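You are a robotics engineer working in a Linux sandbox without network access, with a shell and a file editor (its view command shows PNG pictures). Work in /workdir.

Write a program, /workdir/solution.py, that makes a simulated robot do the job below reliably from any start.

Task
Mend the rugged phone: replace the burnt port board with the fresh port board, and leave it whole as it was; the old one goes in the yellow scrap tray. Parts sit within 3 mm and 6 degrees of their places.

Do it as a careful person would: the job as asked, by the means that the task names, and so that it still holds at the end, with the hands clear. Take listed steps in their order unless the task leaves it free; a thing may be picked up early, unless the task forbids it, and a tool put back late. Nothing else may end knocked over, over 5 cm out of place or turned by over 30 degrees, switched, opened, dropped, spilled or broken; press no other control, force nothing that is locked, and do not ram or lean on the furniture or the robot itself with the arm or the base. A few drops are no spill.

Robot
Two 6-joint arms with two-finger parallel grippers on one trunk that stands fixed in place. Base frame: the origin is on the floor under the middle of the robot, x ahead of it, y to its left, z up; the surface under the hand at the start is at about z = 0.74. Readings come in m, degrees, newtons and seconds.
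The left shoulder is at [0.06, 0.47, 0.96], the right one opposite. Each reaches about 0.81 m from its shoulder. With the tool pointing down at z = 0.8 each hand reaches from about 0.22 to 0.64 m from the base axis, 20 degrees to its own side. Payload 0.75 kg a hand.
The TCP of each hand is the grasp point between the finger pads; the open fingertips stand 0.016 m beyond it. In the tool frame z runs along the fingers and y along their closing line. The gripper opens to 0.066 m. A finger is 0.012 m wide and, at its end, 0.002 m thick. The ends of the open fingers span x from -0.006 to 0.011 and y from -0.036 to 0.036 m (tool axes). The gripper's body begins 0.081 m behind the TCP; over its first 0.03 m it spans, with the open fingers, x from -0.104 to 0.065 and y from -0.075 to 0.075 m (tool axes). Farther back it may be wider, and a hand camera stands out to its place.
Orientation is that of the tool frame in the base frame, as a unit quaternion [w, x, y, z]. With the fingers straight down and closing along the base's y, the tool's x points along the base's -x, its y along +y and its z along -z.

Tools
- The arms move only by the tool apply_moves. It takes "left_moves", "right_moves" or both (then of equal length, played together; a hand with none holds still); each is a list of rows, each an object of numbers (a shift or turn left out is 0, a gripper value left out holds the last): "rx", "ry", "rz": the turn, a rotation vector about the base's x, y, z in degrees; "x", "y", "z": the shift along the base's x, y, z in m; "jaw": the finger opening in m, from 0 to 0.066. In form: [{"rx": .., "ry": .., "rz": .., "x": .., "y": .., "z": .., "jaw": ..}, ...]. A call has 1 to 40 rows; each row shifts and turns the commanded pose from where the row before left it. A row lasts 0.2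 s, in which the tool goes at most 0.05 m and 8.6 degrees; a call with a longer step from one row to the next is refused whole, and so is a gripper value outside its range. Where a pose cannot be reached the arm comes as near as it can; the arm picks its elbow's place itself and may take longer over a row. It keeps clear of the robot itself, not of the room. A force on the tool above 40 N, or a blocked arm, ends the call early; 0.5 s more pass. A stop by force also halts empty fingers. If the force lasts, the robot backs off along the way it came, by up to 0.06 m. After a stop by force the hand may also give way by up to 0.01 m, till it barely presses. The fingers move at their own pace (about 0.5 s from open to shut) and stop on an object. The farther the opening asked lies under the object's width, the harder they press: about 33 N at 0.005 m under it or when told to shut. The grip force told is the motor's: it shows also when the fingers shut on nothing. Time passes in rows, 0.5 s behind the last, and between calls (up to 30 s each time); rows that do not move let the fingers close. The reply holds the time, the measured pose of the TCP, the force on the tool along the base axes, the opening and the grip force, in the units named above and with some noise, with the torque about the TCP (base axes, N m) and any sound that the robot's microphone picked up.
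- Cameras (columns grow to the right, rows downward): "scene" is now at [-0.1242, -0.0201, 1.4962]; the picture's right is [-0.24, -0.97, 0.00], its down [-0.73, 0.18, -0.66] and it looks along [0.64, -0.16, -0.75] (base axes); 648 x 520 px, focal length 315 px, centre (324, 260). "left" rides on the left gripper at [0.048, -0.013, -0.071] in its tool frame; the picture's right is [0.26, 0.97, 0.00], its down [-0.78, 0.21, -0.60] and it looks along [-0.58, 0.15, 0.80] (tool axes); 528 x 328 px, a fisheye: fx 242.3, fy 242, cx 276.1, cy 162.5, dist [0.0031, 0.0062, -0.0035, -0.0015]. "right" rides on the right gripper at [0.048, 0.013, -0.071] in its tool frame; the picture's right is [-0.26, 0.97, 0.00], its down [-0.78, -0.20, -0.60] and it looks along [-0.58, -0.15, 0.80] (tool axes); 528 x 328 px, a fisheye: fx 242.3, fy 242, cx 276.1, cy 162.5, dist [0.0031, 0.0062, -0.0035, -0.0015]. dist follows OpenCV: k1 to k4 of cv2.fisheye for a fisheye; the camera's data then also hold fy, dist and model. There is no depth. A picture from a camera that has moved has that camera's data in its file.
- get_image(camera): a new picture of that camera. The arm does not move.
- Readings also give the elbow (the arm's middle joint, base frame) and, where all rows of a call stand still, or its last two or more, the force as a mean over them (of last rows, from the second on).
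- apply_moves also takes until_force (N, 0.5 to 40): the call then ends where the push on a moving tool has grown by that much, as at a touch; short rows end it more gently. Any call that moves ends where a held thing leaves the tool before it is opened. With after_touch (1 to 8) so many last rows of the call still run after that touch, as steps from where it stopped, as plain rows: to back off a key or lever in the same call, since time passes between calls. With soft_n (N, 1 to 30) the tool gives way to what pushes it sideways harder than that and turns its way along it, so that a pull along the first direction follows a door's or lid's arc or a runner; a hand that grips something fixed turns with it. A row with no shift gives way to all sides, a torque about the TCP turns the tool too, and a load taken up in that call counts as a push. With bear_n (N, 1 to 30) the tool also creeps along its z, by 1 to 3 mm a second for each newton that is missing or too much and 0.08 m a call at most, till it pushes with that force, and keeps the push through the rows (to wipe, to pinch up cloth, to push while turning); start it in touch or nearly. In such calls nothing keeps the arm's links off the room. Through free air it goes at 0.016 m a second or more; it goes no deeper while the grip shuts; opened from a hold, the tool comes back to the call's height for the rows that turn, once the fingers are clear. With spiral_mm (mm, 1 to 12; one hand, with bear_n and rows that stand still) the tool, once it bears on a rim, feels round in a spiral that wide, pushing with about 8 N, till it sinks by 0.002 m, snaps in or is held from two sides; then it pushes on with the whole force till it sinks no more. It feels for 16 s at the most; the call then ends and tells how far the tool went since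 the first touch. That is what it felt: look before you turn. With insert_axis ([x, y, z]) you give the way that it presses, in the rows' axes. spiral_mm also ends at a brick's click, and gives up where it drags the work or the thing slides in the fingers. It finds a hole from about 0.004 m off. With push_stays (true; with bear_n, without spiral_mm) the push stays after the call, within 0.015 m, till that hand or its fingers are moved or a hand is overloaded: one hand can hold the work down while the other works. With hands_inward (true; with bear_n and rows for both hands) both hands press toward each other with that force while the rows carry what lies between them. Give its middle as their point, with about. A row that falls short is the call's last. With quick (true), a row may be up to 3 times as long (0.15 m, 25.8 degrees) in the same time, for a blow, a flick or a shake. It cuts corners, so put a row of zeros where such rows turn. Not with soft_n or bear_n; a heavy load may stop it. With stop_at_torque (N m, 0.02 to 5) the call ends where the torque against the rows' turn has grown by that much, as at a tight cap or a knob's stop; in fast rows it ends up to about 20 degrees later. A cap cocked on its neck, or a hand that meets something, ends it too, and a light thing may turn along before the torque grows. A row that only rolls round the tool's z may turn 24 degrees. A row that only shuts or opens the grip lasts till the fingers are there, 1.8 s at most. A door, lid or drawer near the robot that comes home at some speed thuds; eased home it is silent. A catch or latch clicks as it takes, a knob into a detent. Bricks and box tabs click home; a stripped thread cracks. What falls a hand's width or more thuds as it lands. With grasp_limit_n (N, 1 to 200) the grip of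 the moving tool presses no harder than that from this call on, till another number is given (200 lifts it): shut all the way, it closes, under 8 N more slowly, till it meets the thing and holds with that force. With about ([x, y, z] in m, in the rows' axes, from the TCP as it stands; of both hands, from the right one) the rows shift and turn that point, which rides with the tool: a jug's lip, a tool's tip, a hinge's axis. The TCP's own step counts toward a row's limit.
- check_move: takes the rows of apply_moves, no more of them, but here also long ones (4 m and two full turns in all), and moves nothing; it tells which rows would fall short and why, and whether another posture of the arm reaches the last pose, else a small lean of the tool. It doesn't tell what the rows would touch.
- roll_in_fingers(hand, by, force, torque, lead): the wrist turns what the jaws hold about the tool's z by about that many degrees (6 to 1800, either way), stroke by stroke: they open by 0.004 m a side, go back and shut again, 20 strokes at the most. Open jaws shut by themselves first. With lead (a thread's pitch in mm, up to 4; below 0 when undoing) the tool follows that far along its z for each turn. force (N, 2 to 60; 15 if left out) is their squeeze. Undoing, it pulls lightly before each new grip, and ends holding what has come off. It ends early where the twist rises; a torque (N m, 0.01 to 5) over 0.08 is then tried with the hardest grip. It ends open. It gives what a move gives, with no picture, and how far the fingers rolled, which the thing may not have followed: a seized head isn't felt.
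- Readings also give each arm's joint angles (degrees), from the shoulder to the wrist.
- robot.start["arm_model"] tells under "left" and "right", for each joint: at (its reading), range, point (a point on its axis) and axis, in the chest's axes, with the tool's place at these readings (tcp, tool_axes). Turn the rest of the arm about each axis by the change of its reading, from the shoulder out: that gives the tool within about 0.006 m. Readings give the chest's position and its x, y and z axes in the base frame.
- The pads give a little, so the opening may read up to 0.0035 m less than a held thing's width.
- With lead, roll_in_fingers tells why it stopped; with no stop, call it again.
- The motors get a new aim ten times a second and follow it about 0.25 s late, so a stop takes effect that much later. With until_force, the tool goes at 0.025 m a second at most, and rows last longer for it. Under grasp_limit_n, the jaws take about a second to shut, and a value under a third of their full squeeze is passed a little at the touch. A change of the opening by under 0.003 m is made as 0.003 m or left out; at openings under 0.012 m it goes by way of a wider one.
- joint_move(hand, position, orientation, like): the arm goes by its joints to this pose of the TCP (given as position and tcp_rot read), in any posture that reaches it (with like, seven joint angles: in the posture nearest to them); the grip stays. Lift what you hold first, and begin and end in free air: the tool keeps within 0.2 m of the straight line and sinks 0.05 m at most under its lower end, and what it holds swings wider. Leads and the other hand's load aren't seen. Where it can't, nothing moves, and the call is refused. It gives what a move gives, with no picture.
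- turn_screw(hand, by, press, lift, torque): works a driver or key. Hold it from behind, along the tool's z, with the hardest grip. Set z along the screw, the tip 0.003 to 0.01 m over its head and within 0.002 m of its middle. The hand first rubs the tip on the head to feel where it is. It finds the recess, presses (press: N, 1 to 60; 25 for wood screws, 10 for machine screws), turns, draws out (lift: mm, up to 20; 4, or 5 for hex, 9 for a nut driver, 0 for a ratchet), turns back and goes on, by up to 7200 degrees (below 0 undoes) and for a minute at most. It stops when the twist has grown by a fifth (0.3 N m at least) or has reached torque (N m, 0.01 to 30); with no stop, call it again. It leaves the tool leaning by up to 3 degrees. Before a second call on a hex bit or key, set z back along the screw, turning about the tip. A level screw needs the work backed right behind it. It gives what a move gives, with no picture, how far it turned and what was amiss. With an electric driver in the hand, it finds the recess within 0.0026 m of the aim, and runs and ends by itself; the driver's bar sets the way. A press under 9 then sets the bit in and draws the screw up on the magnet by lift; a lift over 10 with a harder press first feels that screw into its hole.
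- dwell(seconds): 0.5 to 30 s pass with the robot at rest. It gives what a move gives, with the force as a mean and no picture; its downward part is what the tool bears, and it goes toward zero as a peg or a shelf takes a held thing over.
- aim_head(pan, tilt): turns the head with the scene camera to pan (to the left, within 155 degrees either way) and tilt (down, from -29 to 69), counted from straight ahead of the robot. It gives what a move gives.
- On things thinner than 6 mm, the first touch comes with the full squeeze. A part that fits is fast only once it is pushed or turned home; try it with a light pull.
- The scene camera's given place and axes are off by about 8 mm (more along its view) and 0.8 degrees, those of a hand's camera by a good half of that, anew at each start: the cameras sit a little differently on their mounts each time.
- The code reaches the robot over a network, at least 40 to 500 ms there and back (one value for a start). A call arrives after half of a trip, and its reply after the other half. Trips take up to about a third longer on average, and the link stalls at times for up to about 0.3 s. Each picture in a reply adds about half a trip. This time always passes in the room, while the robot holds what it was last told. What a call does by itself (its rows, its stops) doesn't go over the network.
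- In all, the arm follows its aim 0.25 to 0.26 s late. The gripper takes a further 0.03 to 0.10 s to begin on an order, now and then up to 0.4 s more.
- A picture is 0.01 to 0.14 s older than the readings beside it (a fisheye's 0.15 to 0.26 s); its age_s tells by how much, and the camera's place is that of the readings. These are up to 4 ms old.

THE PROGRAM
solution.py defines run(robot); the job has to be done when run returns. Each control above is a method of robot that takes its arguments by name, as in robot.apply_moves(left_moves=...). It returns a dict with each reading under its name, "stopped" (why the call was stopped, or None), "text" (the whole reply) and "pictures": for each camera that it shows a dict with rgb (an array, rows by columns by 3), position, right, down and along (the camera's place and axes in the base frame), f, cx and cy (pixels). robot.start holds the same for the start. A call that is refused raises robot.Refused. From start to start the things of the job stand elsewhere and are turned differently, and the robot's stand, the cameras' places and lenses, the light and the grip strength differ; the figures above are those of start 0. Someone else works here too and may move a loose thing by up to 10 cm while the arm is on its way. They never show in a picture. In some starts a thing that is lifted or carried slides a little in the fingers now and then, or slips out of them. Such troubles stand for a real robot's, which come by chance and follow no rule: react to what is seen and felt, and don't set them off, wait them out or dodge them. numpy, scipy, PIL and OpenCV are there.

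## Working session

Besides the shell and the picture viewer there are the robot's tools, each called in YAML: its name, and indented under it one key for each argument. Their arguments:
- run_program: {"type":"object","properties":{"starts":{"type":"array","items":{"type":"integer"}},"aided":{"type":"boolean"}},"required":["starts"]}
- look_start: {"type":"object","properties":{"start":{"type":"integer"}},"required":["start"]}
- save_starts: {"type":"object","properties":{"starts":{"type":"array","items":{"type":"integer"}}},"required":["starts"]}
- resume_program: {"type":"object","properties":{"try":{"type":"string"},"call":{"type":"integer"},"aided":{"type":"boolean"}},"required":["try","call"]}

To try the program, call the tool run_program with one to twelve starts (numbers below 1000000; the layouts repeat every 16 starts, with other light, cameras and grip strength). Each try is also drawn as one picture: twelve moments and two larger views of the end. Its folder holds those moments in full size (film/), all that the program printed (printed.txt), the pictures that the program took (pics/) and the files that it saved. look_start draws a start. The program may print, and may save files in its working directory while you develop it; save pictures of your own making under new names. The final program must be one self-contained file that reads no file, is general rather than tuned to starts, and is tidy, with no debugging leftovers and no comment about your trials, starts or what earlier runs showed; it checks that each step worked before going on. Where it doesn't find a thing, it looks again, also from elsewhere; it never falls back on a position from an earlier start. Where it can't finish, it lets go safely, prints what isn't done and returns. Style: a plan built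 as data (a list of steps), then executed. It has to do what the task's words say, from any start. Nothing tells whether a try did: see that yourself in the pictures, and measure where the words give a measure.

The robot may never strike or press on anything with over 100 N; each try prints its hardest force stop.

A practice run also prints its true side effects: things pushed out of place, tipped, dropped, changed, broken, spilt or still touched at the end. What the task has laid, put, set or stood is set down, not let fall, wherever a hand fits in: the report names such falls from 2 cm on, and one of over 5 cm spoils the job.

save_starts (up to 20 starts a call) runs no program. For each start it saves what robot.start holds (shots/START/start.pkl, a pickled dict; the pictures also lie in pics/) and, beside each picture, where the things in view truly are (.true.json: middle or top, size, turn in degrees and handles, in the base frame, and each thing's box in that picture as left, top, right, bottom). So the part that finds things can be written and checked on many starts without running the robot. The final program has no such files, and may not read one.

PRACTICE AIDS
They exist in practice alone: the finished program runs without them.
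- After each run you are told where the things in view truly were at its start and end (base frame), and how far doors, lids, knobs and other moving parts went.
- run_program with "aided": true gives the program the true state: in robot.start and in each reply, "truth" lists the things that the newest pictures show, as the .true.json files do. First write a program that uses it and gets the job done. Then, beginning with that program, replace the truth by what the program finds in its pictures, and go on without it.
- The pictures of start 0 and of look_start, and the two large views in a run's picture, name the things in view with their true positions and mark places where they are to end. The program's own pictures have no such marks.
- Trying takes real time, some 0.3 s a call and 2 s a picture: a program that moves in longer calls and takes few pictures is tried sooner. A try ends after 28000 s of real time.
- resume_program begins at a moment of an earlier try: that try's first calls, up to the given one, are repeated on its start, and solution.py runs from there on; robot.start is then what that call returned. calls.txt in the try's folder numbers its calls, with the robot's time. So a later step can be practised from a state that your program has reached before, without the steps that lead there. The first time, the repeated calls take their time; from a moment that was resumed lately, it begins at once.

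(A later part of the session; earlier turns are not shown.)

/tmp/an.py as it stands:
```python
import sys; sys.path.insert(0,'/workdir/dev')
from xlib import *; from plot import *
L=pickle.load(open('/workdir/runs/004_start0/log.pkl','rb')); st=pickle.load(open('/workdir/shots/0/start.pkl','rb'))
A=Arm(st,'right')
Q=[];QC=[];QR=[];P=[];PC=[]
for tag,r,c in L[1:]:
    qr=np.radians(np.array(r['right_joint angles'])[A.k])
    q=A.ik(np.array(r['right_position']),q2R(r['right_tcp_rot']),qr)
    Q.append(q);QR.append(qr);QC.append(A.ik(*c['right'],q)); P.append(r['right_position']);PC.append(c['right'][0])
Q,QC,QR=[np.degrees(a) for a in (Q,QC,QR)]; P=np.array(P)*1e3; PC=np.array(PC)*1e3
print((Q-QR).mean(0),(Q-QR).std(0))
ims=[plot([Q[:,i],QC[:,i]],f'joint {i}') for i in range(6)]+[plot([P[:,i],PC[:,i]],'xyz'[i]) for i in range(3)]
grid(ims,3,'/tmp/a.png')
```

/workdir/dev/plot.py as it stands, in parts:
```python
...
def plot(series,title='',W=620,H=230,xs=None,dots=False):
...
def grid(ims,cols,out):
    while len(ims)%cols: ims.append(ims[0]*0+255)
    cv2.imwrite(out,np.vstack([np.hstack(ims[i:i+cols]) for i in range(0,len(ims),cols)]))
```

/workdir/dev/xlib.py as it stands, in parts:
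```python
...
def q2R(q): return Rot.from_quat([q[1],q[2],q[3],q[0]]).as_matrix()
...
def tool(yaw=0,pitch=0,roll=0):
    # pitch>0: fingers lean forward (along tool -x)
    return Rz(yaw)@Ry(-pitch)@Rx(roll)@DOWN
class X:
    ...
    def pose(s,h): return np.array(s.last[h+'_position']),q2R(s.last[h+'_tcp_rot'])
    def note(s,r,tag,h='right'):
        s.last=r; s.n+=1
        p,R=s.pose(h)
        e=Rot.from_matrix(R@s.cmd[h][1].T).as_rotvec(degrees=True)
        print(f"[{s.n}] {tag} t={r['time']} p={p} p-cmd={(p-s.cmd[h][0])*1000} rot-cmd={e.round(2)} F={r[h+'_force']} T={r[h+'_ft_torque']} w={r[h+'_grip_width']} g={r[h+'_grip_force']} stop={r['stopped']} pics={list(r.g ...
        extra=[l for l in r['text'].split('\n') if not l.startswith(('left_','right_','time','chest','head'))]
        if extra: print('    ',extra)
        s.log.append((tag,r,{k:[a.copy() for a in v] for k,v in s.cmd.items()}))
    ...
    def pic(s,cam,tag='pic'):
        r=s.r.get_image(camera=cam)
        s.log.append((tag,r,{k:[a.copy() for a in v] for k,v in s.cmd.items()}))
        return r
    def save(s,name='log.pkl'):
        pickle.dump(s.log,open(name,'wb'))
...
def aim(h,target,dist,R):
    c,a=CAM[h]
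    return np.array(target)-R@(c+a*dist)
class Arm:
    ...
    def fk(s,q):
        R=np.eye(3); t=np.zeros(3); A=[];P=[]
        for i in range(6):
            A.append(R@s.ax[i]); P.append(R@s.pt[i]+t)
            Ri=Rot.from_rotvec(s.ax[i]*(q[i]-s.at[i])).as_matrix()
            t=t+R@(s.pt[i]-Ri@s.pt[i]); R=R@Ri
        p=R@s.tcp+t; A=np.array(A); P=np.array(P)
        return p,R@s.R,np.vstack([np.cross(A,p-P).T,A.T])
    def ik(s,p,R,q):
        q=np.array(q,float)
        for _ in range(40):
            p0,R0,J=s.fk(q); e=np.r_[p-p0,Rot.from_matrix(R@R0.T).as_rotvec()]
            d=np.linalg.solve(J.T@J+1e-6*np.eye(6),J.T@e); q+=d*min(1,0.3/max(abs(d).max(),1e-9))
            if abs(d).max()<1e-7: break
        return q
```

View /tmp/a.png

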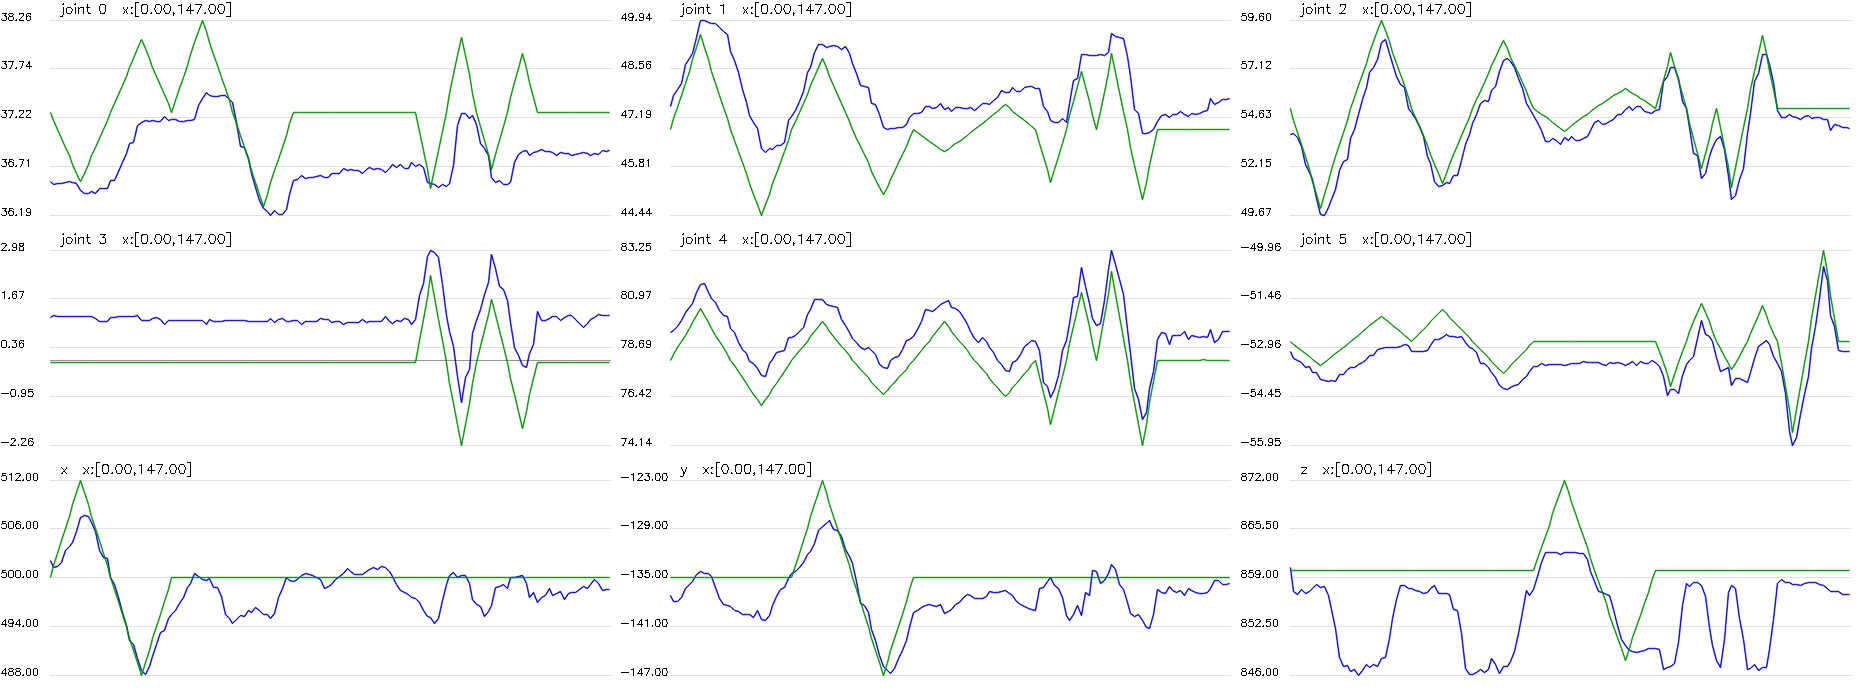

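```bash
cd /workdir; cat >> /tmp/an.py <<'EOF'
E=Q-QC
ims=[plot([E[:,i],np.sign(np.diff(QC[:,i],prepend=QC[0,i]).round(3))*0.1+E[:,i].mean()],f'err joint {i}') for i in range(6)]
F=np.array([r['right_force'] for _,r,_ in L[1:]]); T=np.array([r['right_ft_torque'] for _,r,_ in L[1:]])
tau=np.array([A.fk(np.radians(q))[2].T@np.r_[f,t] for q,f,t in zip(Q,F,T)])
ims+=[plot([tau[:,i]],f'tau vs err {i}',xs=[E[:,i]],dots=True) for i in range(6)]
grid(ims,3,'/tmp/a.png')
EOF
python3 /tmp/an.py
```

```text
[-0.0098  0.0137 -0.0306 -0.0027  0.0271 -0.0209] [0.0375 0.0603 0.0938 0.0585 0.0882 0.0695]
```

View /tmp/a.png

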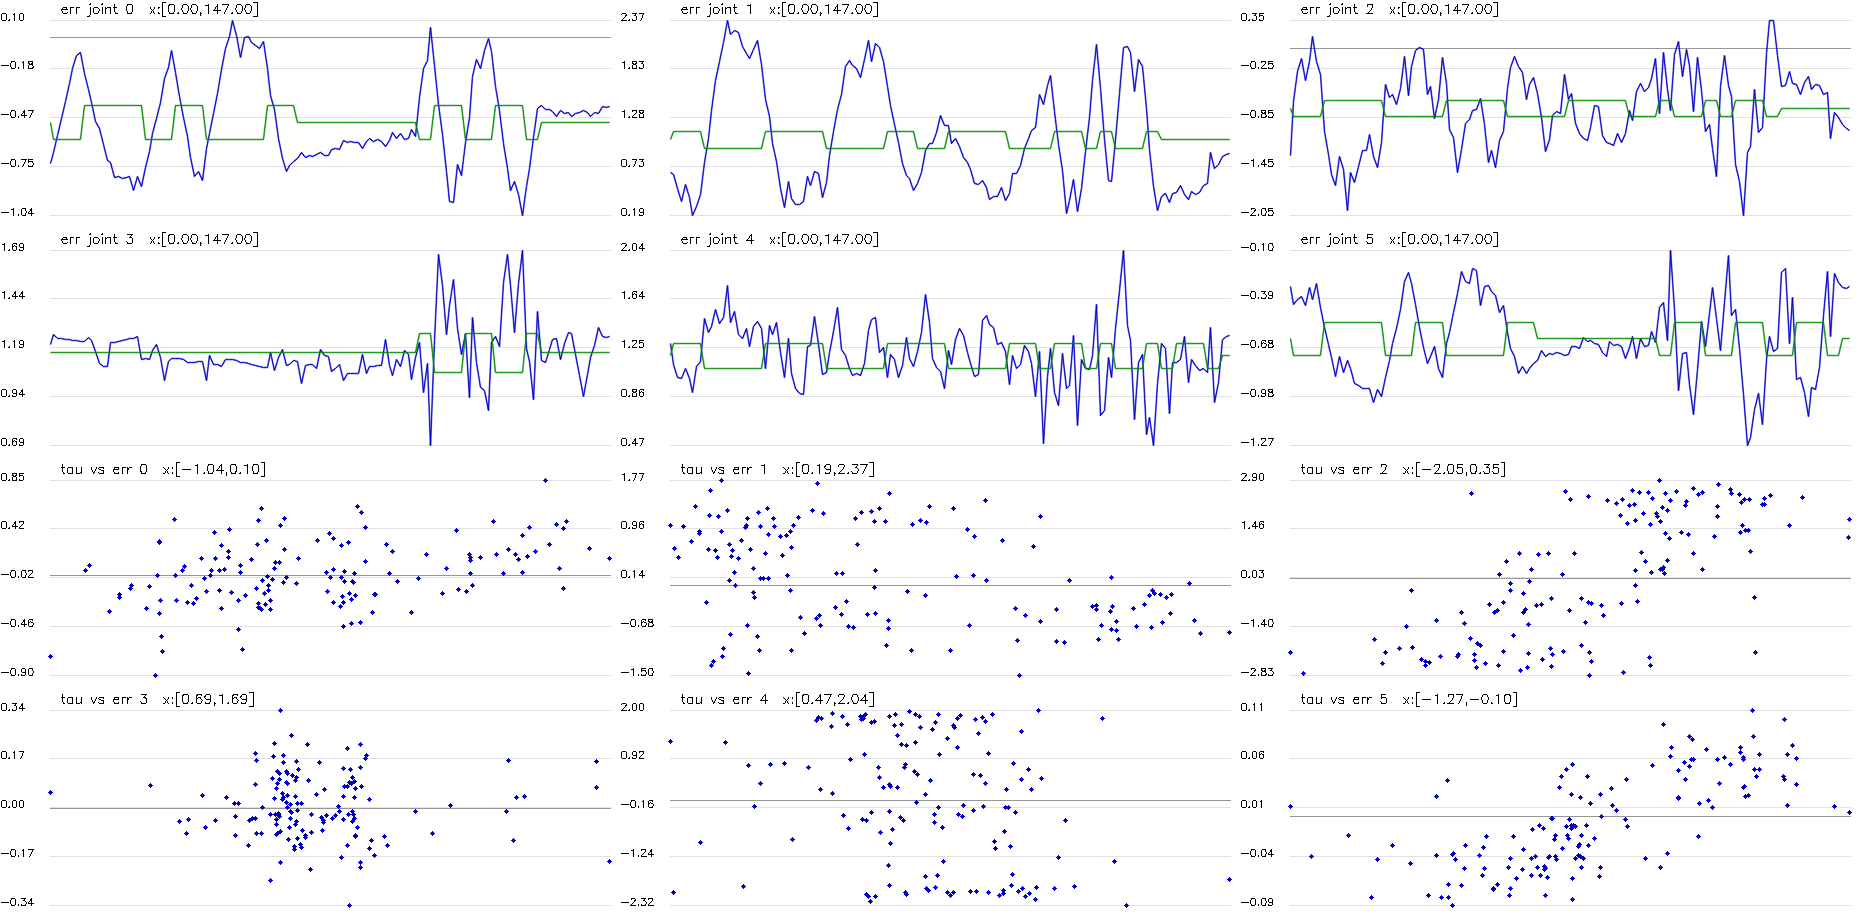

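```bash
cd /workdir; cat >> dev/xlib.py <<'EOF'
class C(X):
    """dead-band compensating control of the right arm"""
    def __init__(s,robot):
        X.__init__(s,robot); s.A=Arm(robot.start,'right'); s.h='right'
        s.qc=s.q(); s.b=np.zeros(6); s.d=np.radians([0.42,0.8,0.5,0.15,0.12,0.33]); s.quiet=False
    def q(s):
        return s.A.ik(*s.pose('right'),np.radians(np.array(s.last['right_joint angles'])[s.A.k]))
    def send(s,qs,jaw=None,hold=1,tag='go',**kw):
        rows=[]
        for q in qs:
            p,R,_=s.A.fk(q); rows+=s.rows('right',p,R,0.045,8,jaw); s.cmd['right']=[p,R]; s.qc=q
        rows+=[{'x':0.0}]*hold
        while rows:
            r=s.r.apply_moves(right_moves=rows[:40],**kw); rows=rows[40:]
            s.last=r
            if 'reach' in r['text'] or r['stopped']: print('   !!',tag,r['stopped'],[l for l in r['text'].split('\n') if 'reach' in l])
            if r['stopped']: break
        s.log.append((tag,r,{k:[a.copy() for a in v] for k,v in s.cmd.items()}))
        return r
    def ident(s):
        q0=s.q(); v=np.radians([2,2,3,2,2,2]); e=[]
        for sg in (1,-1,1,-1):
            s.send([q0+sg*v*0.5,q0+sg*v],hold=1); e.append(s.q()-s.qc)
        e=np.array(e); print('ident',np.degrees(e).round(2))
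        s.b=(e[2]+e[3])/2; s.d=(e[3]-e[2])/2
    def move(s,p,R,step=0.02,ang=6,jaw=None,hold=1,tag='move',**kw):
        p=np.array(p,float); q=s.q(); p0,R0,_=s.A.fk(q); rv=Rot.from_matrix(R@R0.T).as_rotvec()
        n=int(max(1,np.ceil(np.linalg.norm(p-p0)/step),np.ceil(np.degrees(np.linalg.norm(rv))/ang)))
        qs=[q]
        for i in range(1,n+1): qs.append(s.A.ik(p0+(p-p0)*i/n,Rot.from_rotvec(rv*i/n).as_matrix()@R0,qs[-1]))
        qs=np.array(qs); sg=np.clip(np.diff(qs,axis=0)/np.radians(0.03),-1,1)
        out=[qs[0]-s.b+sg[0]*s.d*0.8]+[qs[i+1]-s.b+sg[i]*s.d for i in range(n)]
        r=s.send(out,jaw,hold,tag,**kw)
        q1=s.q(); moved=(abs(q1-q)>np.radians(0.15))&(np.sign(q1-q)==sg[-1])
        s.b=s.b+moved*(q1-qs[-1])*0.7
        p1,R1=s.pose('right')
        if not s.quiet: print(tag,f"t={r['time']} d={np.linalg.norm(p-p0)*1e3:.1f} err",((p1-p)*1e3).round(1),Rot.from_matrix(R1@R.T).as_rotvec(degrees=True).round(2),'dq',np.degrees(q1-qs[-1]).round(2),'F',r['right_force'],'w',r['right_grip_width'])
        return r
EOF
cat > dev/e3.py <<'EOF'
def run(robot):
    x=C(robot)
    x.move([0.46,-0.2,0.92],tool(45,0))
    x.ident()
    p=np.array([0.49,-0.14,0.84]); R=tool(90,0)
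    rng=np.random.default_rng(0)
    x.move(p,R); x.move(p,R)
    for k in range(8):
        t=p+rng.normal(size=3)*[0.003,0.003,0.003]*(1 if k<5 else 3)
        for j in range(3): x.move(t,R,tag=f'{k}.{j}',hold=1)
    c=np.array([0.5,-0.135,0.765])
    for yaw,pitch,dist in [(90,0,0.17),(90,-15,0.2),(45,0,0.17),(0,0,0.17),(0,15,0.18),(-45,0,0.18),(-90,10,0.18),(135,0,0.17),(180,-25,0.17),(150,-30,0.2)]:
        R=tool(yaw,pitch); t=aim('right',c,dist,R)
        x.move(t,R,hold=2,tag=f'view{yaw}'); x.pic('right')
    x.move([0.42,-0.25,0.85],tool(0,-20))
    x.move([0.53,-0.27,0.80],tool(0,-10))
    for w in (0.066,0.05,0.035,0.02,0.0):
        robot.apply_moves(right_moves=[{'jaw':w}]); x.note(robot.dwell(seconds=0.5),'jaw'); x.pic('right')
    x.save()
EOF
cat dev/xlib.py dev/e3.py > solution.py
```

```text
(no output)
```

run_program:
  starts: [0]

```text
start 0: the program ran to its end; ended at 81 s after 69 calls; force stops 0; side effects: none; picture: runs/005_start0/film.png
truly, at the start (base frame, m): fresh port board middle [0.36, -0.071, 0.756], turned -150.0 degrees; orange back cover middle [0.5, -0.116, 0.768], turned 180.0 degrees; yellow scrap tray top [0.35, -0.205, 0.744], turned -180.0 degrees; leaflet middle [0.529, -0.468, 0.873], turned 174.0 degrees; yellow scrap tray middle [0.35, -0.205, 0.752], turned -180.0 degrees; rugged phone middle [0.5, -0.135, 0.759], turned 180.0 degrees; board rest middle [0.36, -0.071, 0.746], turned -150.0 degrees
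truly, at the end (base frame, m): fresh port board middle [0.349, -0.072, 0.756], turned -156.0 degrees; orange back cover middle [0.5, -0.116, 0.768], turned 180.0 degrees; yellow scrap tray top [0.324, -0.237, 0.744], turned -174.0 degrees; yellow scrap tray middle [0.324, -0.237, 0.752], turned -174.0 degrees; board rest middle [0.347, -0.071, 0.746], turned -157.0 degrees; rugged phone middle [0.5, -0.135, 0.759], turned 180.0 degrees; leaflet middle [0.529, -0.468, 0.873], turned 174.0 degrees
 w 0.066
view-90 t=57.9 d=50.4 err [-25.9 -22.4 -19. ] [-1.45  1.58  0.43] dq [ 0.18 -6.01 15.42 -0.14 -7.25  0.51] F [4.4, 4.5, -2.9] w 0.066
   !! view135 None ['right hand out of reach, approached as far as the arm can: row 1 (row 1: joint 2 at its end (1 is at the shoulder); short by 0.011 m and 3.0 degrees)']
view135 t=58.7 d=100.8 err [-43.8  85.9 -21.6] [ -2.82  16.55 134.67] dq [  12.28   24.05  -42.21   -7.25   29.11 -124.01] F [-2.7, -2.2, 0.2] w 0.066
   !! view180 None ['right hand out of reach, approached as far as the arm can: row 11 (row 11: joint 2 at its end (1 is at the shoulder); short by 0.009 m and 8.0 degrees)']
view180 t=61.6 d=74.2 err [-51.9  25.7 -50.5] [-13.53  22.24 157.78] dq [  -1.84   29.92  -49.77   27.34   54.98 -172.04] F [10.3, -8.7, 26.3] w 0.0656
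   !! view150 None ['right hand out of reach, approached as far as the arm can: row 1 (row 1: joint 2 at its end (1 is at the shoulder); short by 0.003 m and 4.0 degrees)']
view150 t=65.5 d=96.1 err [-160.3   12.1 -116.7] [  -5.11    0.91 -105.5 ] dq [  2.11  19.04 -10.88  35.52  30.29  93.09] F [3.8, 4.5, -1.5] w 0.066
move t=69.5 d=158.4 err [-149.8   56.6  -57.1] [ 18.38   4.84 -59.52] dq [  8.22 -15.34  51.84  66.55 -48.09   0.46] F [1.7, 2.2, -2.7] w 0.066
   !! move None ["right hand out of reach, approached as far as the arm can: row 2 (row 2: the arm would meet the robot's body; short by 0.015 m and 4.0 degrees)"]
move t=70.5 d=271.0 err [-281.8   63.8  -11.5] [ 26.29  11.4  -66.51] dq [ 16.7  -33.69  81.84  96.62 -49.56 -11.32] F [6.2, -0.8, -0.8] w 0.066
[1] jaw t=72.3 p=[ 0.2485 -0.2065  0.7883] p-cmd=[-273.3393  252.608   -48.203 ] rot-cmd=[  37.74    9.22 -157.7 ] F=[5.9, 1.7, -3.9] T=[0.08, 0.13, 0.26] w=0.066 g=0.1 stop=None pics=[]
[2] jaw t=74.5 p=[ 0.2477 -0.2065  0.7883] p-cmd=[-274.1393  252.608   -48.203 ] rot-cmd=[  37.32    9.   -157.46] F=[4.5, 1.6, -4.4] T=[0.08, 0.1, 0.19] w=0.05 g=0.1 stop=None pics=[]
[3] jaw t=76.5 p=[ 0.2485 -0.2064  0.7887] p-cmd=[-273.3393  252.708   -47.803 ] rot-cmd=[  37.99    9.23 -157.53] F=[5.3, 1.6, -3.2] T=[0.08, 0.11, 0.19] w=0.035 g=0.0 stop=None pics=[]
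[4] jaw t=78.6 p=[ 0.2485 -0.207   0.7885] p-cmd=[-273.3393  252.108   -48.003 ] rot-cmd=[  37.73    8.96 -157.78] F=[5.7, 1.0, -5.0] T=[0.16, 0.12, 0.27] w=0.02 g=0.0 stop=None pics=[]
[5] jaw t=80.8 p=[ 0.2481 -0.2067  0.7887] p-cmd=[-273.7393  252.408   -47.803 ] rot-cmd=[  37.65    9.35 -157.54] F=[5.2, -0.5, -1.7] T=[0.06, 0.31, 0.4] w=0.0 g=26.3 stop=None pics=[]
```

```bash
cd /workdir; head -48 runs/005_start0/printed.txt | cut -c1-220; python3 - <<'EOF'
import sys; sys.path.insert(0,'/workdir/dev')
from xlib import *
st=pickle.load(open('/workdir/shots/0/start.pkl','rb')); A=Arm(st,'right')
for p,yaw,pitch in [((0.5,-0.07,0.77),0,0),((0.5,-0.07,0.77),0,5),((0.5,-0.07,0.77),0,10),((0.5,-0.07,0.77),0,15),((0.55,-0.12,0.77),0,0),((0.55,-0.12,0.77),0,10),((0.57,-0.12,0.77),0,10),((0.57,-0.12,0.77),0,15),((0.57,-0.12,0.82),0,15),((0.5,-0.116,0.79),90,0),((0.55,-0.166,0.79),90,0),((0.55,-0.166,0.85),90,0)]:
    q=A.ik(np.array(p),tool(yaw,pitch),np.radians([37,47,55,0,79,37-yaw])); print(p,yaw,pitch,np.degrees(q).round(1),(A.fk(q)[0]-p).round(4))
EOF
```

```text
move t=2.6 d=135.0 err [-2.2  0.8 -3.2] [0.33 1.   0.18] dq [-0.12  0.35  0.06  0.86  0.25 -0.52] F [-6.0, -4.3, -0.7] w 0.066
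ident [[-0.59 -0.44 -0.1   0.63  0.01 -0.56]
 [ 0.27  1.03  0.8   1.13  0.22 -0.02]
 [-0.83 -0.5   0.17  0.66  0.04 -0.86]
 [ 0.05  1.36  0.45  1.11  0.01 -0.23]]
move t=10.8 d=115.9 err [-1.8 -0.8 -4.2] [-0.32  1.13  0.16] dq [-0.11  0.75 -0.58  0.45  0.92 -0.4 ] F [-6.1, -5.2, 0.8] w 0.066
move t=12.0 d=4.6 err [-0.1  0.3  2.4] [0.08 0.24 0.  ] dq [-0.05 -0.03 -0.42  0.22  0.6  -0.11] F [4.6, 3.2, -2.3] w 0.066
0.0 t=13.2 d=1.0 err [0.9 1.2 3.5] [ 0.32 -0.32  0.  ] dq [ 0.02 -0.27 -0.18  0.06 -0.    0.  ] F [7.8, 5.6, -0.5] w 0.066
0.1 t=14.3 d=3.8 err [-1.5 -1.3 -3.3] [ 0.    0.32 -0.16] dq [-0.09 -0.01  0.68  0.21 -0.42  0.01] F [-3.1, -1.7, 0.7] w 0.066
0.2 t=15.5 d=3.9 err [2.  1.3 2.3] [ 0.41 -0.24 -0.16] dq [-0.08  0.04 -0.53  0.18  0.05  0.03] F [-5.2, -5.1, -0.3] w 0.066
1.0 t=16.6 d=4.5 err [2.  2.  2.3] [ 0.32 -0.32  0.  ] dq [ 0.02  0.12 -0.69  0.06  0.11  0.  ] F [5.8, 3.9, -1.0] w 0.066
1.1 t=17.8 d=3.7 err [-0.1  0.3 -2.5] [ 0.08 -0.08 -0.16] dq [ 0.03  0.11  0.29  0.02 -0.51  0.19] F [7.0, 5.9, -1.1] w 0.066
1.2 t=19.1 d=2.5 err [-1.8 -0.9 -2.1] [-0.24  0.41  0.  ] dq [0.02 0.07 0.29 0.06 0.11 0.01] F [0.6, 1.2, -2.7] w 0.066
2.0 t=20.4 d=7.7 err [-2.1  0.5 -6.2] [-0.41  0.73 -0.16] dq [ 0.13  0.8  -0.29  0.13  0.31  0.25] F [-6.3, -5.9, 0.1] w 0.066
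2.1 t=21.5 d=6.6 err [1.1 0.1 3.7] [ 0.41 -0.41  0.  ] dq [-0.09 -0.52  0.25  0.08 -0.3  -0.11] F [7.9, 6.8, -1.1] w 0.066
2.2 t=22.7 d=3.9 err [-1.6  0.5 -1.8] [-0.08  0.24 -0.16] dq [ 0.11  0.09  0.18  0.09 -0.03  0.25] F [-4.1, -3.9, 1.0] w 0.066
3.0 t=23.9 d=8.9 err [-0.2  0.5  2. ] [0.   0.16 0.4 ] dq [ 0.02 -0.01 -0.37  0.1   0.51 -0.42] F [7.3, 5.6, -1.1] w 0.066
3.1 t=25.0 d=2.0 err [-0.2  0.2  1.9] [0.24 0.08 0.08] dq [-0.06 -0.22  0.03  0.25  0.1  -0.22] F [-1.6, -0.5, 1.2] w 0.066
3.2 t=26.2 d=1.9 err [-0.8 -0.5 -3.5] [-0.16  0.49 -0.49] dq [-0.06  0.42 -0.09  0.18  0.15  0.38] F [-5.3, -4.0, 0.7] w 0.066
4.0 t=27.3 d=3.0 err [1.1 1.3 4. ] [ 0.49 -0.32  0.  ] dq [-0.03 -0.37 -0.11  0.2  -0.07 -0.1 ] F [7.3, 5.4, -1.1] w 0.066
4.1 t=28.7 d=4.4 err [-1.3 -0.1 -1.7] [ 0.24 -0.08 -0.08] dq [ 0.02 -0.29  0.88  0.15 -0.8   0.05] F [-0.9, -0.7, 1.6] w 0.066
4.2 t=29.9 d=2.1 err [-0.3  0.3 -1.4] [ 0.16 -0.    0.08] dq [-0.    0.01  0.27  0.14 -0.37 -0.13] F [-6.6, -5.5, 0.5] w 0.066
5.0 t=31.1 d=5.1 err [3.  0.8 4.8] [ 0.73 -0.73 -0.32] dq [-0.18 -0.51 -0.    0.14 -0.5   0.1 ] F [7.5, 6.3, -1.0] w 0.066
5.1 t=32.2 d=5.8 err [-1.1 -0.1 -3.1] [-0.24  0.4   0.08] dq [ 0.04  0.39 -0.11  0.06  0.19 -0.06] F [-4.4, -4.8, 0.2] w 0.066
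5.2 t=33.4 d=3.3 err [ 1.8 -0.5  2.6] [ 0.24 -0.08 -0.49] dq [-0.21 -0.12 -0.31  0.15  0.22  0.22] F [3.1, 2.6, -2.7] w 0.066
6.0 t=34.6 d=17.1 err [-1.2  2.9 -0.8] [ 0.08 -0.08  0.  ] dq [ 0.31  0.17 -0.16  0.01 -0.12  0.31] F [-5.7, -5.2, 0.3] w 0.066
6.1 t=35.8 d=3.3 err [ 2.3 -0.2  4.1] [0.   0.   0.08] dq [-0.16  0.15 -1.1   0.    0.94 -0.24] F [0.1, 1.2, -1.8] w 0.066
6.2 t=37.0 d=4.7 err [2.6 4.6 4.5] [ 0.81 -0.97  0.08] dq [ 0.2  -0.18 -0.54  0.04 -0.55  0.11] F [9.6, 5.7, -1.7] w 0.066
7.0 t=38.4 d=20.9 err [ 2.  -1.8 -0.3] [ 0.16 -0.    0.  ] dq [-0.32  0.07 -0.08  0.14 -0.08 -0.36] F [6.7, 5.5, -1.8] w 0.066
7.1 t=39.6 d=2.7 err [-1.4  2.7 -0.2] [ 0.16 -0.   -0.08] dq [ 0.27  0.04 -0.05  0.14 -0.09  0.31] F [4.4, 2.3, -2.5] w 0.066
7.2 t=40.8 d=3.0 err [0.2 0.7 0. ] [ 0.16 -0.    0.16] dq [-0.    0.06 -0.11  0.14 -0.04 -0.2 ] F [3.7, 3.6, -1.0] w 0.066
view90 t=42.5 d=45.0 err [ 0.9 -0.3  2. ] [ 0.32 -0.32  0.08] dq [-0.12 -0.36  0.25  0.1  -0.34 -0.24] F [6.9, 5.0, -1.6] w 0.066
view90 t=44.4 d=37.9 err [-1.6  1.3 -5.5] [-0.27  0.14 -0.18] dq [ 0.25  0.52  0.16 -0.05 -0.29  0.52] F [-5.7, -5.1, 0.5] w 0.066
view45 t=47.2 d=44.5 err [ 2.1 -0.7  4.5] [ 0.54 -1.01 -0.08] dq [-0.13 -0.89  0.69 -0.22 -0.94  0.04] F [6.3, 4.5, -0.7] w 0.066
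view0 t=50.1 d=41.2 err [-2.6 -1.7 -4.7] [-0.92 -0.69 -0.11] dq [ 0.49 -0.14  1.25 -1.24 -1.    1.1 ] F [-1.3, -1.9, 0.7] w 0.066
view0 t=52.0 d=20.9 err [3.4 1.1 6.2] [-0.32 -1.21  0.65] dq [ 0.19 -0.4  -0.39 -1.31  0.26  0.18] F [4.5, 4.8, -1.8] w 0.066
view-45 t=55.0 d=54.1 err [-0.6 -4.5 -6.2] [-1.81  0.13  0.08] dq [ 0.15  0.72 -0.15 -1.26  0.77  0.35] F [-6.1, -6.5, 0.1] w 0.066
view-90 t=57.9 d=50.4 err [-25.9 -22.4 -19. ] [-1.45  1.58  0.43] dq [ 0.18 -6.01 15.42 -0.14 -7.25  0.51] F [4.4, 4.5, -2.9] w 0.066
   !! view135 None ['right hand out of reach, approached as far as the arm can: row 1 (row 1: joint 2 at its end (1 is at the shoulder); short by 0.011 m and 3.0 degrees)']
view135 t=58.7 d=100.8 err [-43.8  85.9 -21.6] [ -2.82  16.55 134.67] dq [  12.28   24.05  -42.21   -7.25   29.11 -124.01] F [-2.7, -2.2, 0.2] w 0.066
   !! view180 None ['right hand out of reach, approached as far as the arm can: row 11 (row 11: joint 2 at its end (1 is at the shoulder); short by 0.009 m and 8.0 degrees)']
view180 t=61.6 d=74.2 err [-51.9  25.7 -50.5] [-13.53  22.24 157.78] dq [  -1.84   29.92  -49.77   27.34   54.98 -172.04] F [10.3, -8.7, 26.3] w 0.0656
   !! view150 None ['right hand out of reach, approached as far as the arm can: row 1 (row 1: joint 2 at its end (1 is at the shoulder); short by 0.003 m and 4.0 degrees)']
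view150 t=65.5 d=96.1 err [-160.3   12.1 -116.7] [  -5.11    0.91 -105.5 ] dq [  2.11  19.04 -10.88  35.52  30.29  93.09] F [3.8, 4.5, -1.5] w 0.066
move t=69.5 d=158.4 err [-149.8   56.6  -57.1] [ 18.38   4.84 -59.52] dq [  8.22 -15.34  51.84  66.55 -48.09   0.46] F [1.7, 2.2, -2.7] w 0.066
   !! move None ["right hand out of reach, approached as far as the arm can: row 2 (row 2: the arm would meet the robot's body; short by 0.015 m and 4.0 degrees)"]
move t=70.5 d=271.0 err [-281.8   63.8  -11.5] [ 26.29  11.4  -66.51] dq [ 16.7  -33.69  81.84  96.62 -49.56 -11.32] F [6.2, -0.8, -0.8] w 0.066
[1] jaw t=72.3 p=[ 0.2485 -0.2065  0.7883] p-cmd=[-273.3393  252.608   -48.203 ] rot-cmd=[  37.74    9.22 -157.7 ] F=[5.9, 1.7, -3.9] T=[0.08, 0.13, 0.26] w=0.066 g=0.1 stop=None pics=[]
(0.5, -0.07, 0.77) 0 0 [42.3 67.  33.2  0.  79.9 42.2] [-0. -0. -0.]
(0.5, -0.07, 0.77) 0 5 [43.4 61.9 43.5 -3.6 71.  44.4] [-0. -0. -0.]
(0.5, -0.07, 0.77) 0 10 [44.6 58.3 51.1 -7.8 63.6 47.6] [-0. -0. -0.]
(0.5, -0.07, 0.77) 0 15 [ 45.8  55.7  57.3 -12.7  57.1  51.8] [-0.  0.  0.]
(0.55, -0.12, 0.77) 0 0 [35.5 71.7 23.6  0.  84.7 35.5] [-0. -0. -0.]
(0.55, -0.12, 0.77) 0 10 [37.5 59.7 48.3 -6.7 64.2 40. ] [-0. -0. -0.]
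(0.57, -0.12, 0.77) 0 10 [36.4 65.3 37.2 -6.3 69.6 38.1] [-0. -0. -0.]
(0.57, -0.12, 0.77) 0 15 [ 37.4  60.8  46.9 -10.3  60.7  41.5] [-0. -0. -0.]
(0.57, -0.12, 0.82) 0 15 [37.4 56.6 45.4 -9.8 66.3 40.3] [-0. -0. -0.]
(0.5, -0.116, 0.79) 90 0 [ 38.8  55.   53.2  -0.   71.8 -51.2] [-0. -0.  0.]
(0.55, -0.166, 0.79) 90 0 [ 31.8  58.4  46.4  -0.   75.2 -58.2] [-0. -0. -0.]
(0.55, -0.166, 0.85) 90 0 [ 31.8  54.5  42.3  -0.   83.2 -58.2] [-0. -0. -0.]
```

```bash
cd /workdir; python3 - <<'EOF'
s=open('dev/xlib.py').read()
s=s.replace("""    def q(s):
        return s.A.ik(*s.pose('right'),np.radians(np.array(s.last['right_joint angles'])[s.A.k]))
""","""    def q(s): return readq(s.A,s.last)
""")
s+='''
def readq(A,r):
    q0=np.radians(np.array(r['right_joint angles'])[A.k]); p,R,J=A.fk(q0)
    e=np.r_[np.array(r['right_position'])-p,Rot.from_matrix(q2R(r['right_tcp_rot'])@R.T).as_rotvec()]
    W=1/np.r_[[0.0001]*3,[0.0008]*3]
    return q0+np.linalg.lstsq(np.vstack([J*W[:,None],np.eye(6)/0.0005]),np.r_[e*W,np.zeros(6)],rcond=None)[0]
'''
open('dev/xlib.py','w').write(s)
EOF
cat > dev/e4.py <<'EOF'
def run(robot):
    x=C(robot); x.quiet=True
    x.move([0.49,-0.12,0.86],tool(0,10),step=0.03)
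    for k in range(6): x.send([x.qc],hold=0,tag='zero')
    for j,st,n in [(1,0.2,14),(2,0.2,10),(0,0.15,10),(4,0.15,6)]:
        for d in [1]*n+[-1]*n:
            q=x.qc.copy(); q[j]+=np.radians(st*d); x.send([q],hold=2,tag=f'j{j}')
    for j in (1,2):
        for a in (1.0,1.5,2,2.5,3,4):
            for d in (1,-1):
                q=x.qc.copy(); q[j]+=np.radians(a*d); x.send([q],hold=2,tag=f'J{j}')
    x.save()
EOF
cat dev/xlib.py dev/e4.py > solution.py
```

```text
(no output)
```

run_program:
  starts: [0,1]

```text
start 0: the program ran to its end; ended at 129 s after 111 calls; force stops 0; side effects: none; picture: runs/006_start0/film.png
truly, at the start (base frame, m): fresh port board middle [0.36, -0.071, 0.756], turned -150.0 degrees; orange back cover middle [0.5, -0.116, 0.768], turned 180.0 degrees; yellow scrap tray top [0.35, -0.205, 0.744], turned -180.0 degrees; leaflet middle [0.529, -0.468, 0.873], turned 174.0 degrees; yellow scrap tray middle [0.35, -0.205, 0.752], turned -180.0 degrees; rugged phone middle [0.5, -0.135, 0.759], turned 180.0 degrees; board rest middle [0.36, -0.071, 0.746], turned -150.0 degrees
truly, at the end (base frame, m): fresh port board middle [0.36, -0.071, 0.756], turned -150.0 degrees; orange back cover middle [0.5, -0.116, 0.768], turned 180.0 degrees; yellow scrap tray top [0.35, -0.205, 0.744], turned -180.0 degrees; rugged phone middle [0.5, -0.135, 0.759], turned 180.0 degrees; board rest middle [0.36, -0.071, 0.746], turned -150.0 degrees; yellow scrap tray middle [0.35, -0.205, 0.752], turned -180.0 degrees; leaflet middle [0.529, -0.468, 0.873], turned 174.0 degrees; yellow plug middle [0.822, -0.133, 0.745], turned -180.0 degrees; yellow lead middle [0.85, -0.042, 0.743]; yellow plug middle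 [0.878, -0.133, 0.745], turned 180.0 degrees

start 1: the program ran to its end; ended at 131 s after 111 calls; force stops 0; side effects: none; picture: runs/006_start1/film.png
truly, at the start (base frame, m): fresh port board middle [0.348, -0.057, 0.756], turned 169.0 degrees; orange back cover middle [0.5, -0.116, 0.768], turned 180.0 degrees; yellow scrap tray top [0.37, -0.181, 0.744], turned 174.0 degrees; board rest middle [0.348, -0.057, 0.746], turned 169.0 degrees; yellow scrap tray middle [0.37, -0.181, 0.752], turned 174.0 degrees; rugged phone middle [0.5, -0.135, 0.759], turned 180.0 degrees; leaflet middle [0.505, -0.464, 0.873], turned -175.0 degrees
truly, at the end (base frame, m): fresh port board middle [0.348, -0.057, 0.756], turned 169.0 degrees; orange back cover middle [0.5, -0.116, 0.768], turned 180.0 degrees; yellow scrap tray top [0.37, -0.181, 0.744], turned 174.0 degrees; rugged phone middle [0.5, -0.135, 0.759], turned 180.0 degrees; yellow scrap tray middle [0.37, -0.181, 0.752], turned 174.0 degrees; board rest middle [0.348, -0.057, 0.746], turned 169.0 degrees; leaflet middle [0.505, -0.464, 0.873], turned -175.0 degrees; yellow plug middle [0.822, -0.133, 0.745], turned -180.0 degrees; yellow lead middle [0.85, -0.042, 0.743]; yellow plug middle [0.878, -0.133, 0.745], turned 180.0 degrees
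```

```bash
cd /workdir; cat > /tmp/an.py <<'EOF'
import sys; sys.path.insert(0,'/workdir/dev')
from xlib import *; from plot import *
ims=[]
for s in (0,1):
    L=pickle.load(open(f'/workdir/runs/006_start{s}/log.pkl','rb')); st=pickle.load(open(f'/workdir/shots/{s}/start.pkl','rb'))
    A=Arm(st,'right')
    Q=np.degrees([readq(A,r) for _,r,_ in L]); QC=np.degrees([A.ik(*c['right'],np.radians(q)) for (_,r,c),q in zip(L,Q)])
    ims.append([plot([Q[:,i],QC[:,i]],f'start {s} joint {i}',W=900,H=260) for i in (0,1,2,4)])
grid([i for p in zip(*ims) for i in p],2,'/tmp/a.png')
EOF
python3 /tmp/an.py
```

```text
(no output)
```

View /tmp/a.png

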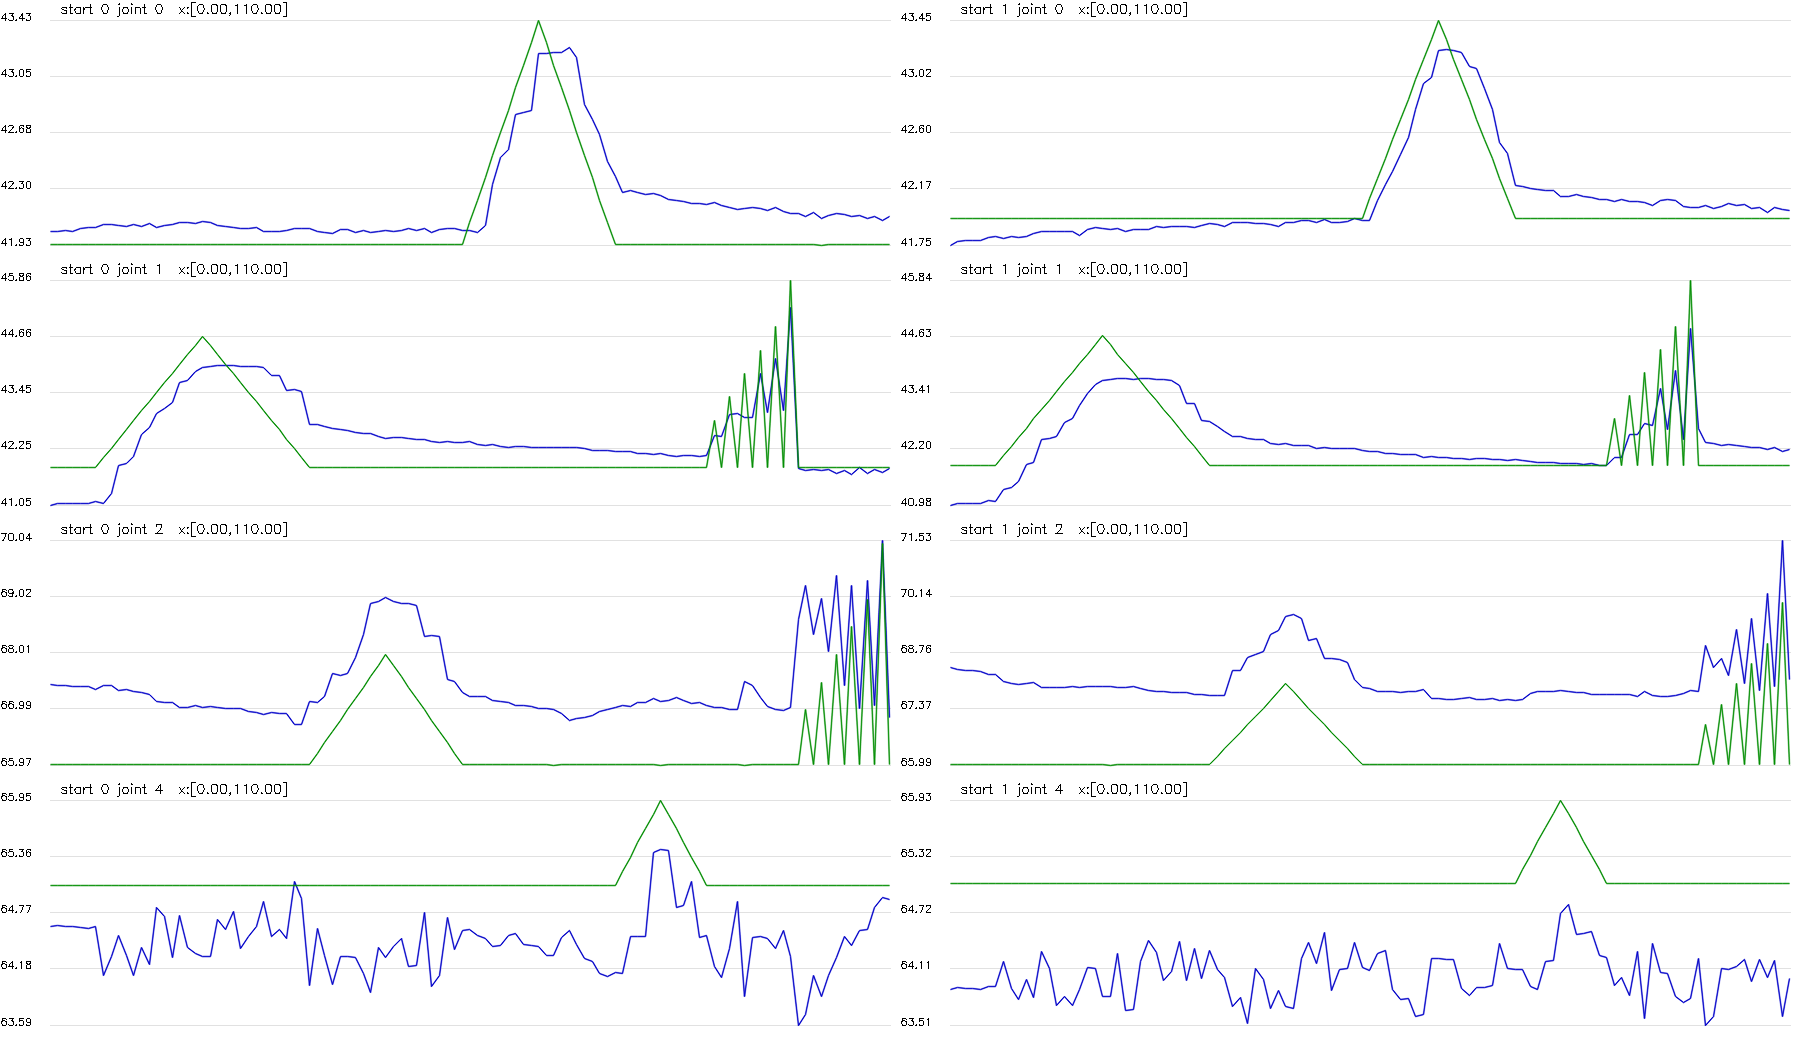

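```bash
cd /workdir; cat > dev/e5.py <<'EOF'
def run(robot):
    x=C(robot); x.quiet=True
    x.move([0.49,-0.12,0.86],tool(0,10),step=0.03)
    def test(tag,rowsf,n=14):
        Q=[]
        for k in range(n):
            sg=1 if k%2 else -1
            x.last=robot.apply_moves(right_moves=rowsf(sg)); Q.append(np.degrees(x.q()))
        Q=np.array(Q)[2:]
        print(tag,'sd',np.sqrt((Q[::2].var(0,ddof=1)+Q[1::2].var(0,ddof=1))/2).round(3),'amp',(Q[1::2].mean(0)-Q[::2].mean(0)).round(2))
    Z=[{'x':0.0}]*2
    for d in (0.00002,0.0002,0.0005,0.001,0.003,0.01): test(f'z {d}',lambda s:[{'z':s*d}]+Z)
    for d in (0.02,0.2,1,3): test(f'rz {d}',lambda s:[{'rz':s*d}]+Z)
    test('z 10x1mm',lambda s:[{'z':s*0.001}]*10+Z)
    test('z 10x0.2mm',lambda s:[{'z':s*0.0002}]*10+Z)
    test('z 10mm+tiny',lambda s:[{'z':s*0.01},{'z':s*0.0001}]+Z)
    test('z there and back 3mm',lambda s:[{'z':0.003},{'z':-0.003}]+Z)
EOF
cat dev/xlib.py dev/e5.py > solution.py
```

```text
(no output)
```

run_program:
  starts: [0]

```text
start 0: the program ran to its end; ended at 287 s after 197 calls; force stops 0; side effects: none; picture: runs/007_start0/film.png
truly, at the start (base frame, m): fresh port board middle [0.36, -0.071, 0.756], turned -150.0 degrees; orange back cover middle [0.5, -0.116, 0.768], turned 180.0 degrees; yellow scrap tray top [0.35, -0.205, 0.744], turned -180.0 degrees; leaflet middle [0.529, -0.468, 0.873], turned 174.0 degrees; yellow scrap tray middle [0.35, -0.205, 0.752], turned -180.0 degrees; rugged phone middle [0.5, -0.135, 0.759], turned 180.0 degrees; board rest middle [0.36, -0.071, 0.746], turned -150.0 degrees
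truly, at the end (base frame, m): fresh port board middle [0.36, -0.071, 0.756], turned -150.0 degrees; orange back cover middle [0.5, -0.116, 0.768], turned 180.0 degrees; yellow scrap tray top [0.35, -0.205, 0.744], turned -180.0 degrees; rugged phone middle [0.5, -0.135, 0.759], turned 180.0 degrees; board rest middle [0.36, -0.071, 0.746], turned -150.0 degrees; yellow scrap tray middle [0.35, -0.205, 0.752], turned -180.0 degrees; leaflet middle [0.529, -0.468, 0.873], turned 174.0 degrees; yellow plug middle [0.822, -0.133, 0.745], turned -180.0 degrees; yellow lead middle [0.85, -0.042, 0.743]; yellow plug middle [0.878, -0.133, 0.745], turned 180.0 degrees
z 2e-05 sd [0.015 0.041 0.053 0.005 0.01  0.004] amp [ 0.01  0.01 -0.02 -0.   -0.    0.  ]
z 0.0002 sd [0.011 0.047 0.038 0.003 0.055 0.002] amp [-0.    0.01 -0.   -0.   -0.03  0.  ]
z 0.0005 sd [0.011 0.032 0.054 0.009 0.133 0.003] amp [-0.    0.01  0.   -0.    0.02 -0.  ]
z 0.001 sd [0.006 0.011 0.053 0.01  0.092 0.039] amp [-0.    0.    0.    0.    0.   -0.01]
z 0.003 sd [0.004 0.056 0.124 0.009 0.139 0.004] amp [-0.    0.01 -0.03  0.01  0.18 -0.01]
z 0.01 sd [0.014 0.106 0.173 0.013 0.126 0.01 ] amp [ 0.    0.01 -0.13 -0.    1.23 -0.01]
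rz 0.02 sd [0.01  0.029 0.01  0.009 0.037 0.002] amp [ 0. -0.  0. -0. -0.  0.]
rz 0.2 sd [0.006 0.021 0.171 0.007 0.138 0.011] amp [ 0.   -0.   -0.04  0.    0.03 -0.  ]
rz 1 sd [0.01  0.009 0.131 0.095 0.29  0.162] amp [-0.   -0.    0.07  0.05 -0.23 -0.57]
rz 3 sd [0.009 0.012 0.132 0.136 0.277 0.268] amp [-0.01 -0.    0.03  0.2  -0.33 -2.51]
z 10x1mm sd [0.009 0.023 0.24  0.012 0.284 0.028] amp [ 0.    0.03 -0.16  0.    1.18 -0.02]
z 10x0.2mm sd [0.012 0.043 0.092 0.013 0.122 0.004] amp [ 0.01  0.01 -0.05 -0.01  0.21 -0.  ]
z 10mm+tiny sd [0.008 0.022 0.15  0.006 0.124 0.004] amp [-0.    0.01 -0.06 -0.01  1.15 -0.02]
z there and back 3mm sd [0.008 0.052 0.037 0.014 0.129 0.003] amp [-0.   -0.01 -0.01 -0.    0.06 -0.  ]
```

```bash
cd /workdir; cat > dev/vis0.py <<'EOF'
import numpy as np, cv2
def camof(p):
    R=np.array([p['right'],p['down'],p['along']]).T
    u,_,vt=np.linalg.svd(R); return np.array(p['position'],float),u@vt
def projc(p,X):
    r=np.hypot(X[...,0],X[...,1])+1e-12; th=np.arctan2(r,X[...,2]); k=p['dist']; t2=th*th
    d=th*(1+t2*(k[0]+t2*(k[1]+t2*(k[2]+t2*k[3]))))/r
    return np.stack([p['cx']+p['f']*d*X[...,0],p['cy']+p['fy']*d*X[...,1]],-1)
def proj(p,X,cam=None):
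    c,R=cam or camof(p); return projc(p,(np.asarray(X)-c)@R)
def rays(p,uv):
    uv=np.asarray(uv,float); x=(uv[...,0]-p['cx'])/p['f']; y=(uv[...,1]-p['cy'])/p['fy']; d=np.hypot(x,y)+1e-12; th=d.copy(); k=p['dist']
    for _ in range(6):
        t2=th*th; th=d/(1+t2*(k[0]+t2*(k[1]+t2*(k[2]+t2*k[3]))))
    return np.stack([np.sin(th)*x/d,np.sin(th)*y/d,np.cos(th)],-1)
def rect(cx,cy,w,h,z,n=12):
    c=np.array([[-1,-1],[1,-1],[1,1],[-1,1],[-1,-1]])*[w/2,h/2]+[cx,cy]
    P=np.vstack([np.linspace(c[i],c[i+1],n) for i in range(4)]); return np.c_[P,np.full(len(P),z)]
EOF
cat > /tmp/an.py <<'EOF'
import sys; sys.path.insert(0,'/workdir/dev')
from xlib import *; from plot import *; from vis0 import *
L=pickle.load(open('/workdir/runs/005_start0/log.pkl','rb'))
ims=[]
for tag,r,c in L:
    if tag=='pic' and len(ims)<6:
        p=r['pictures']['right']; im=cv2.resize(p['rgb'][...,::-1],None,fx=1.8,fy=1.8,interpolation=cv2.INTER_CUBIC)
        for P in (rect(0.5,-0.116,0.076,0.122,0.769),rect(0.5,-0.135,0.076,0.16,0.769),rect(0.5,-0.116,0.024,0.05,0.78)):
            cv2.polylines(im,[((proj(p,P)+0.5)*1.8-0.5).round().astype(int)],True,(0,255,0),1)
        ims.append(im[::-1,::-1])
grid(ims,2,'/tmp/a.png')
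EOF
python3 /tmp/an.py
```

```text
(no output)
```

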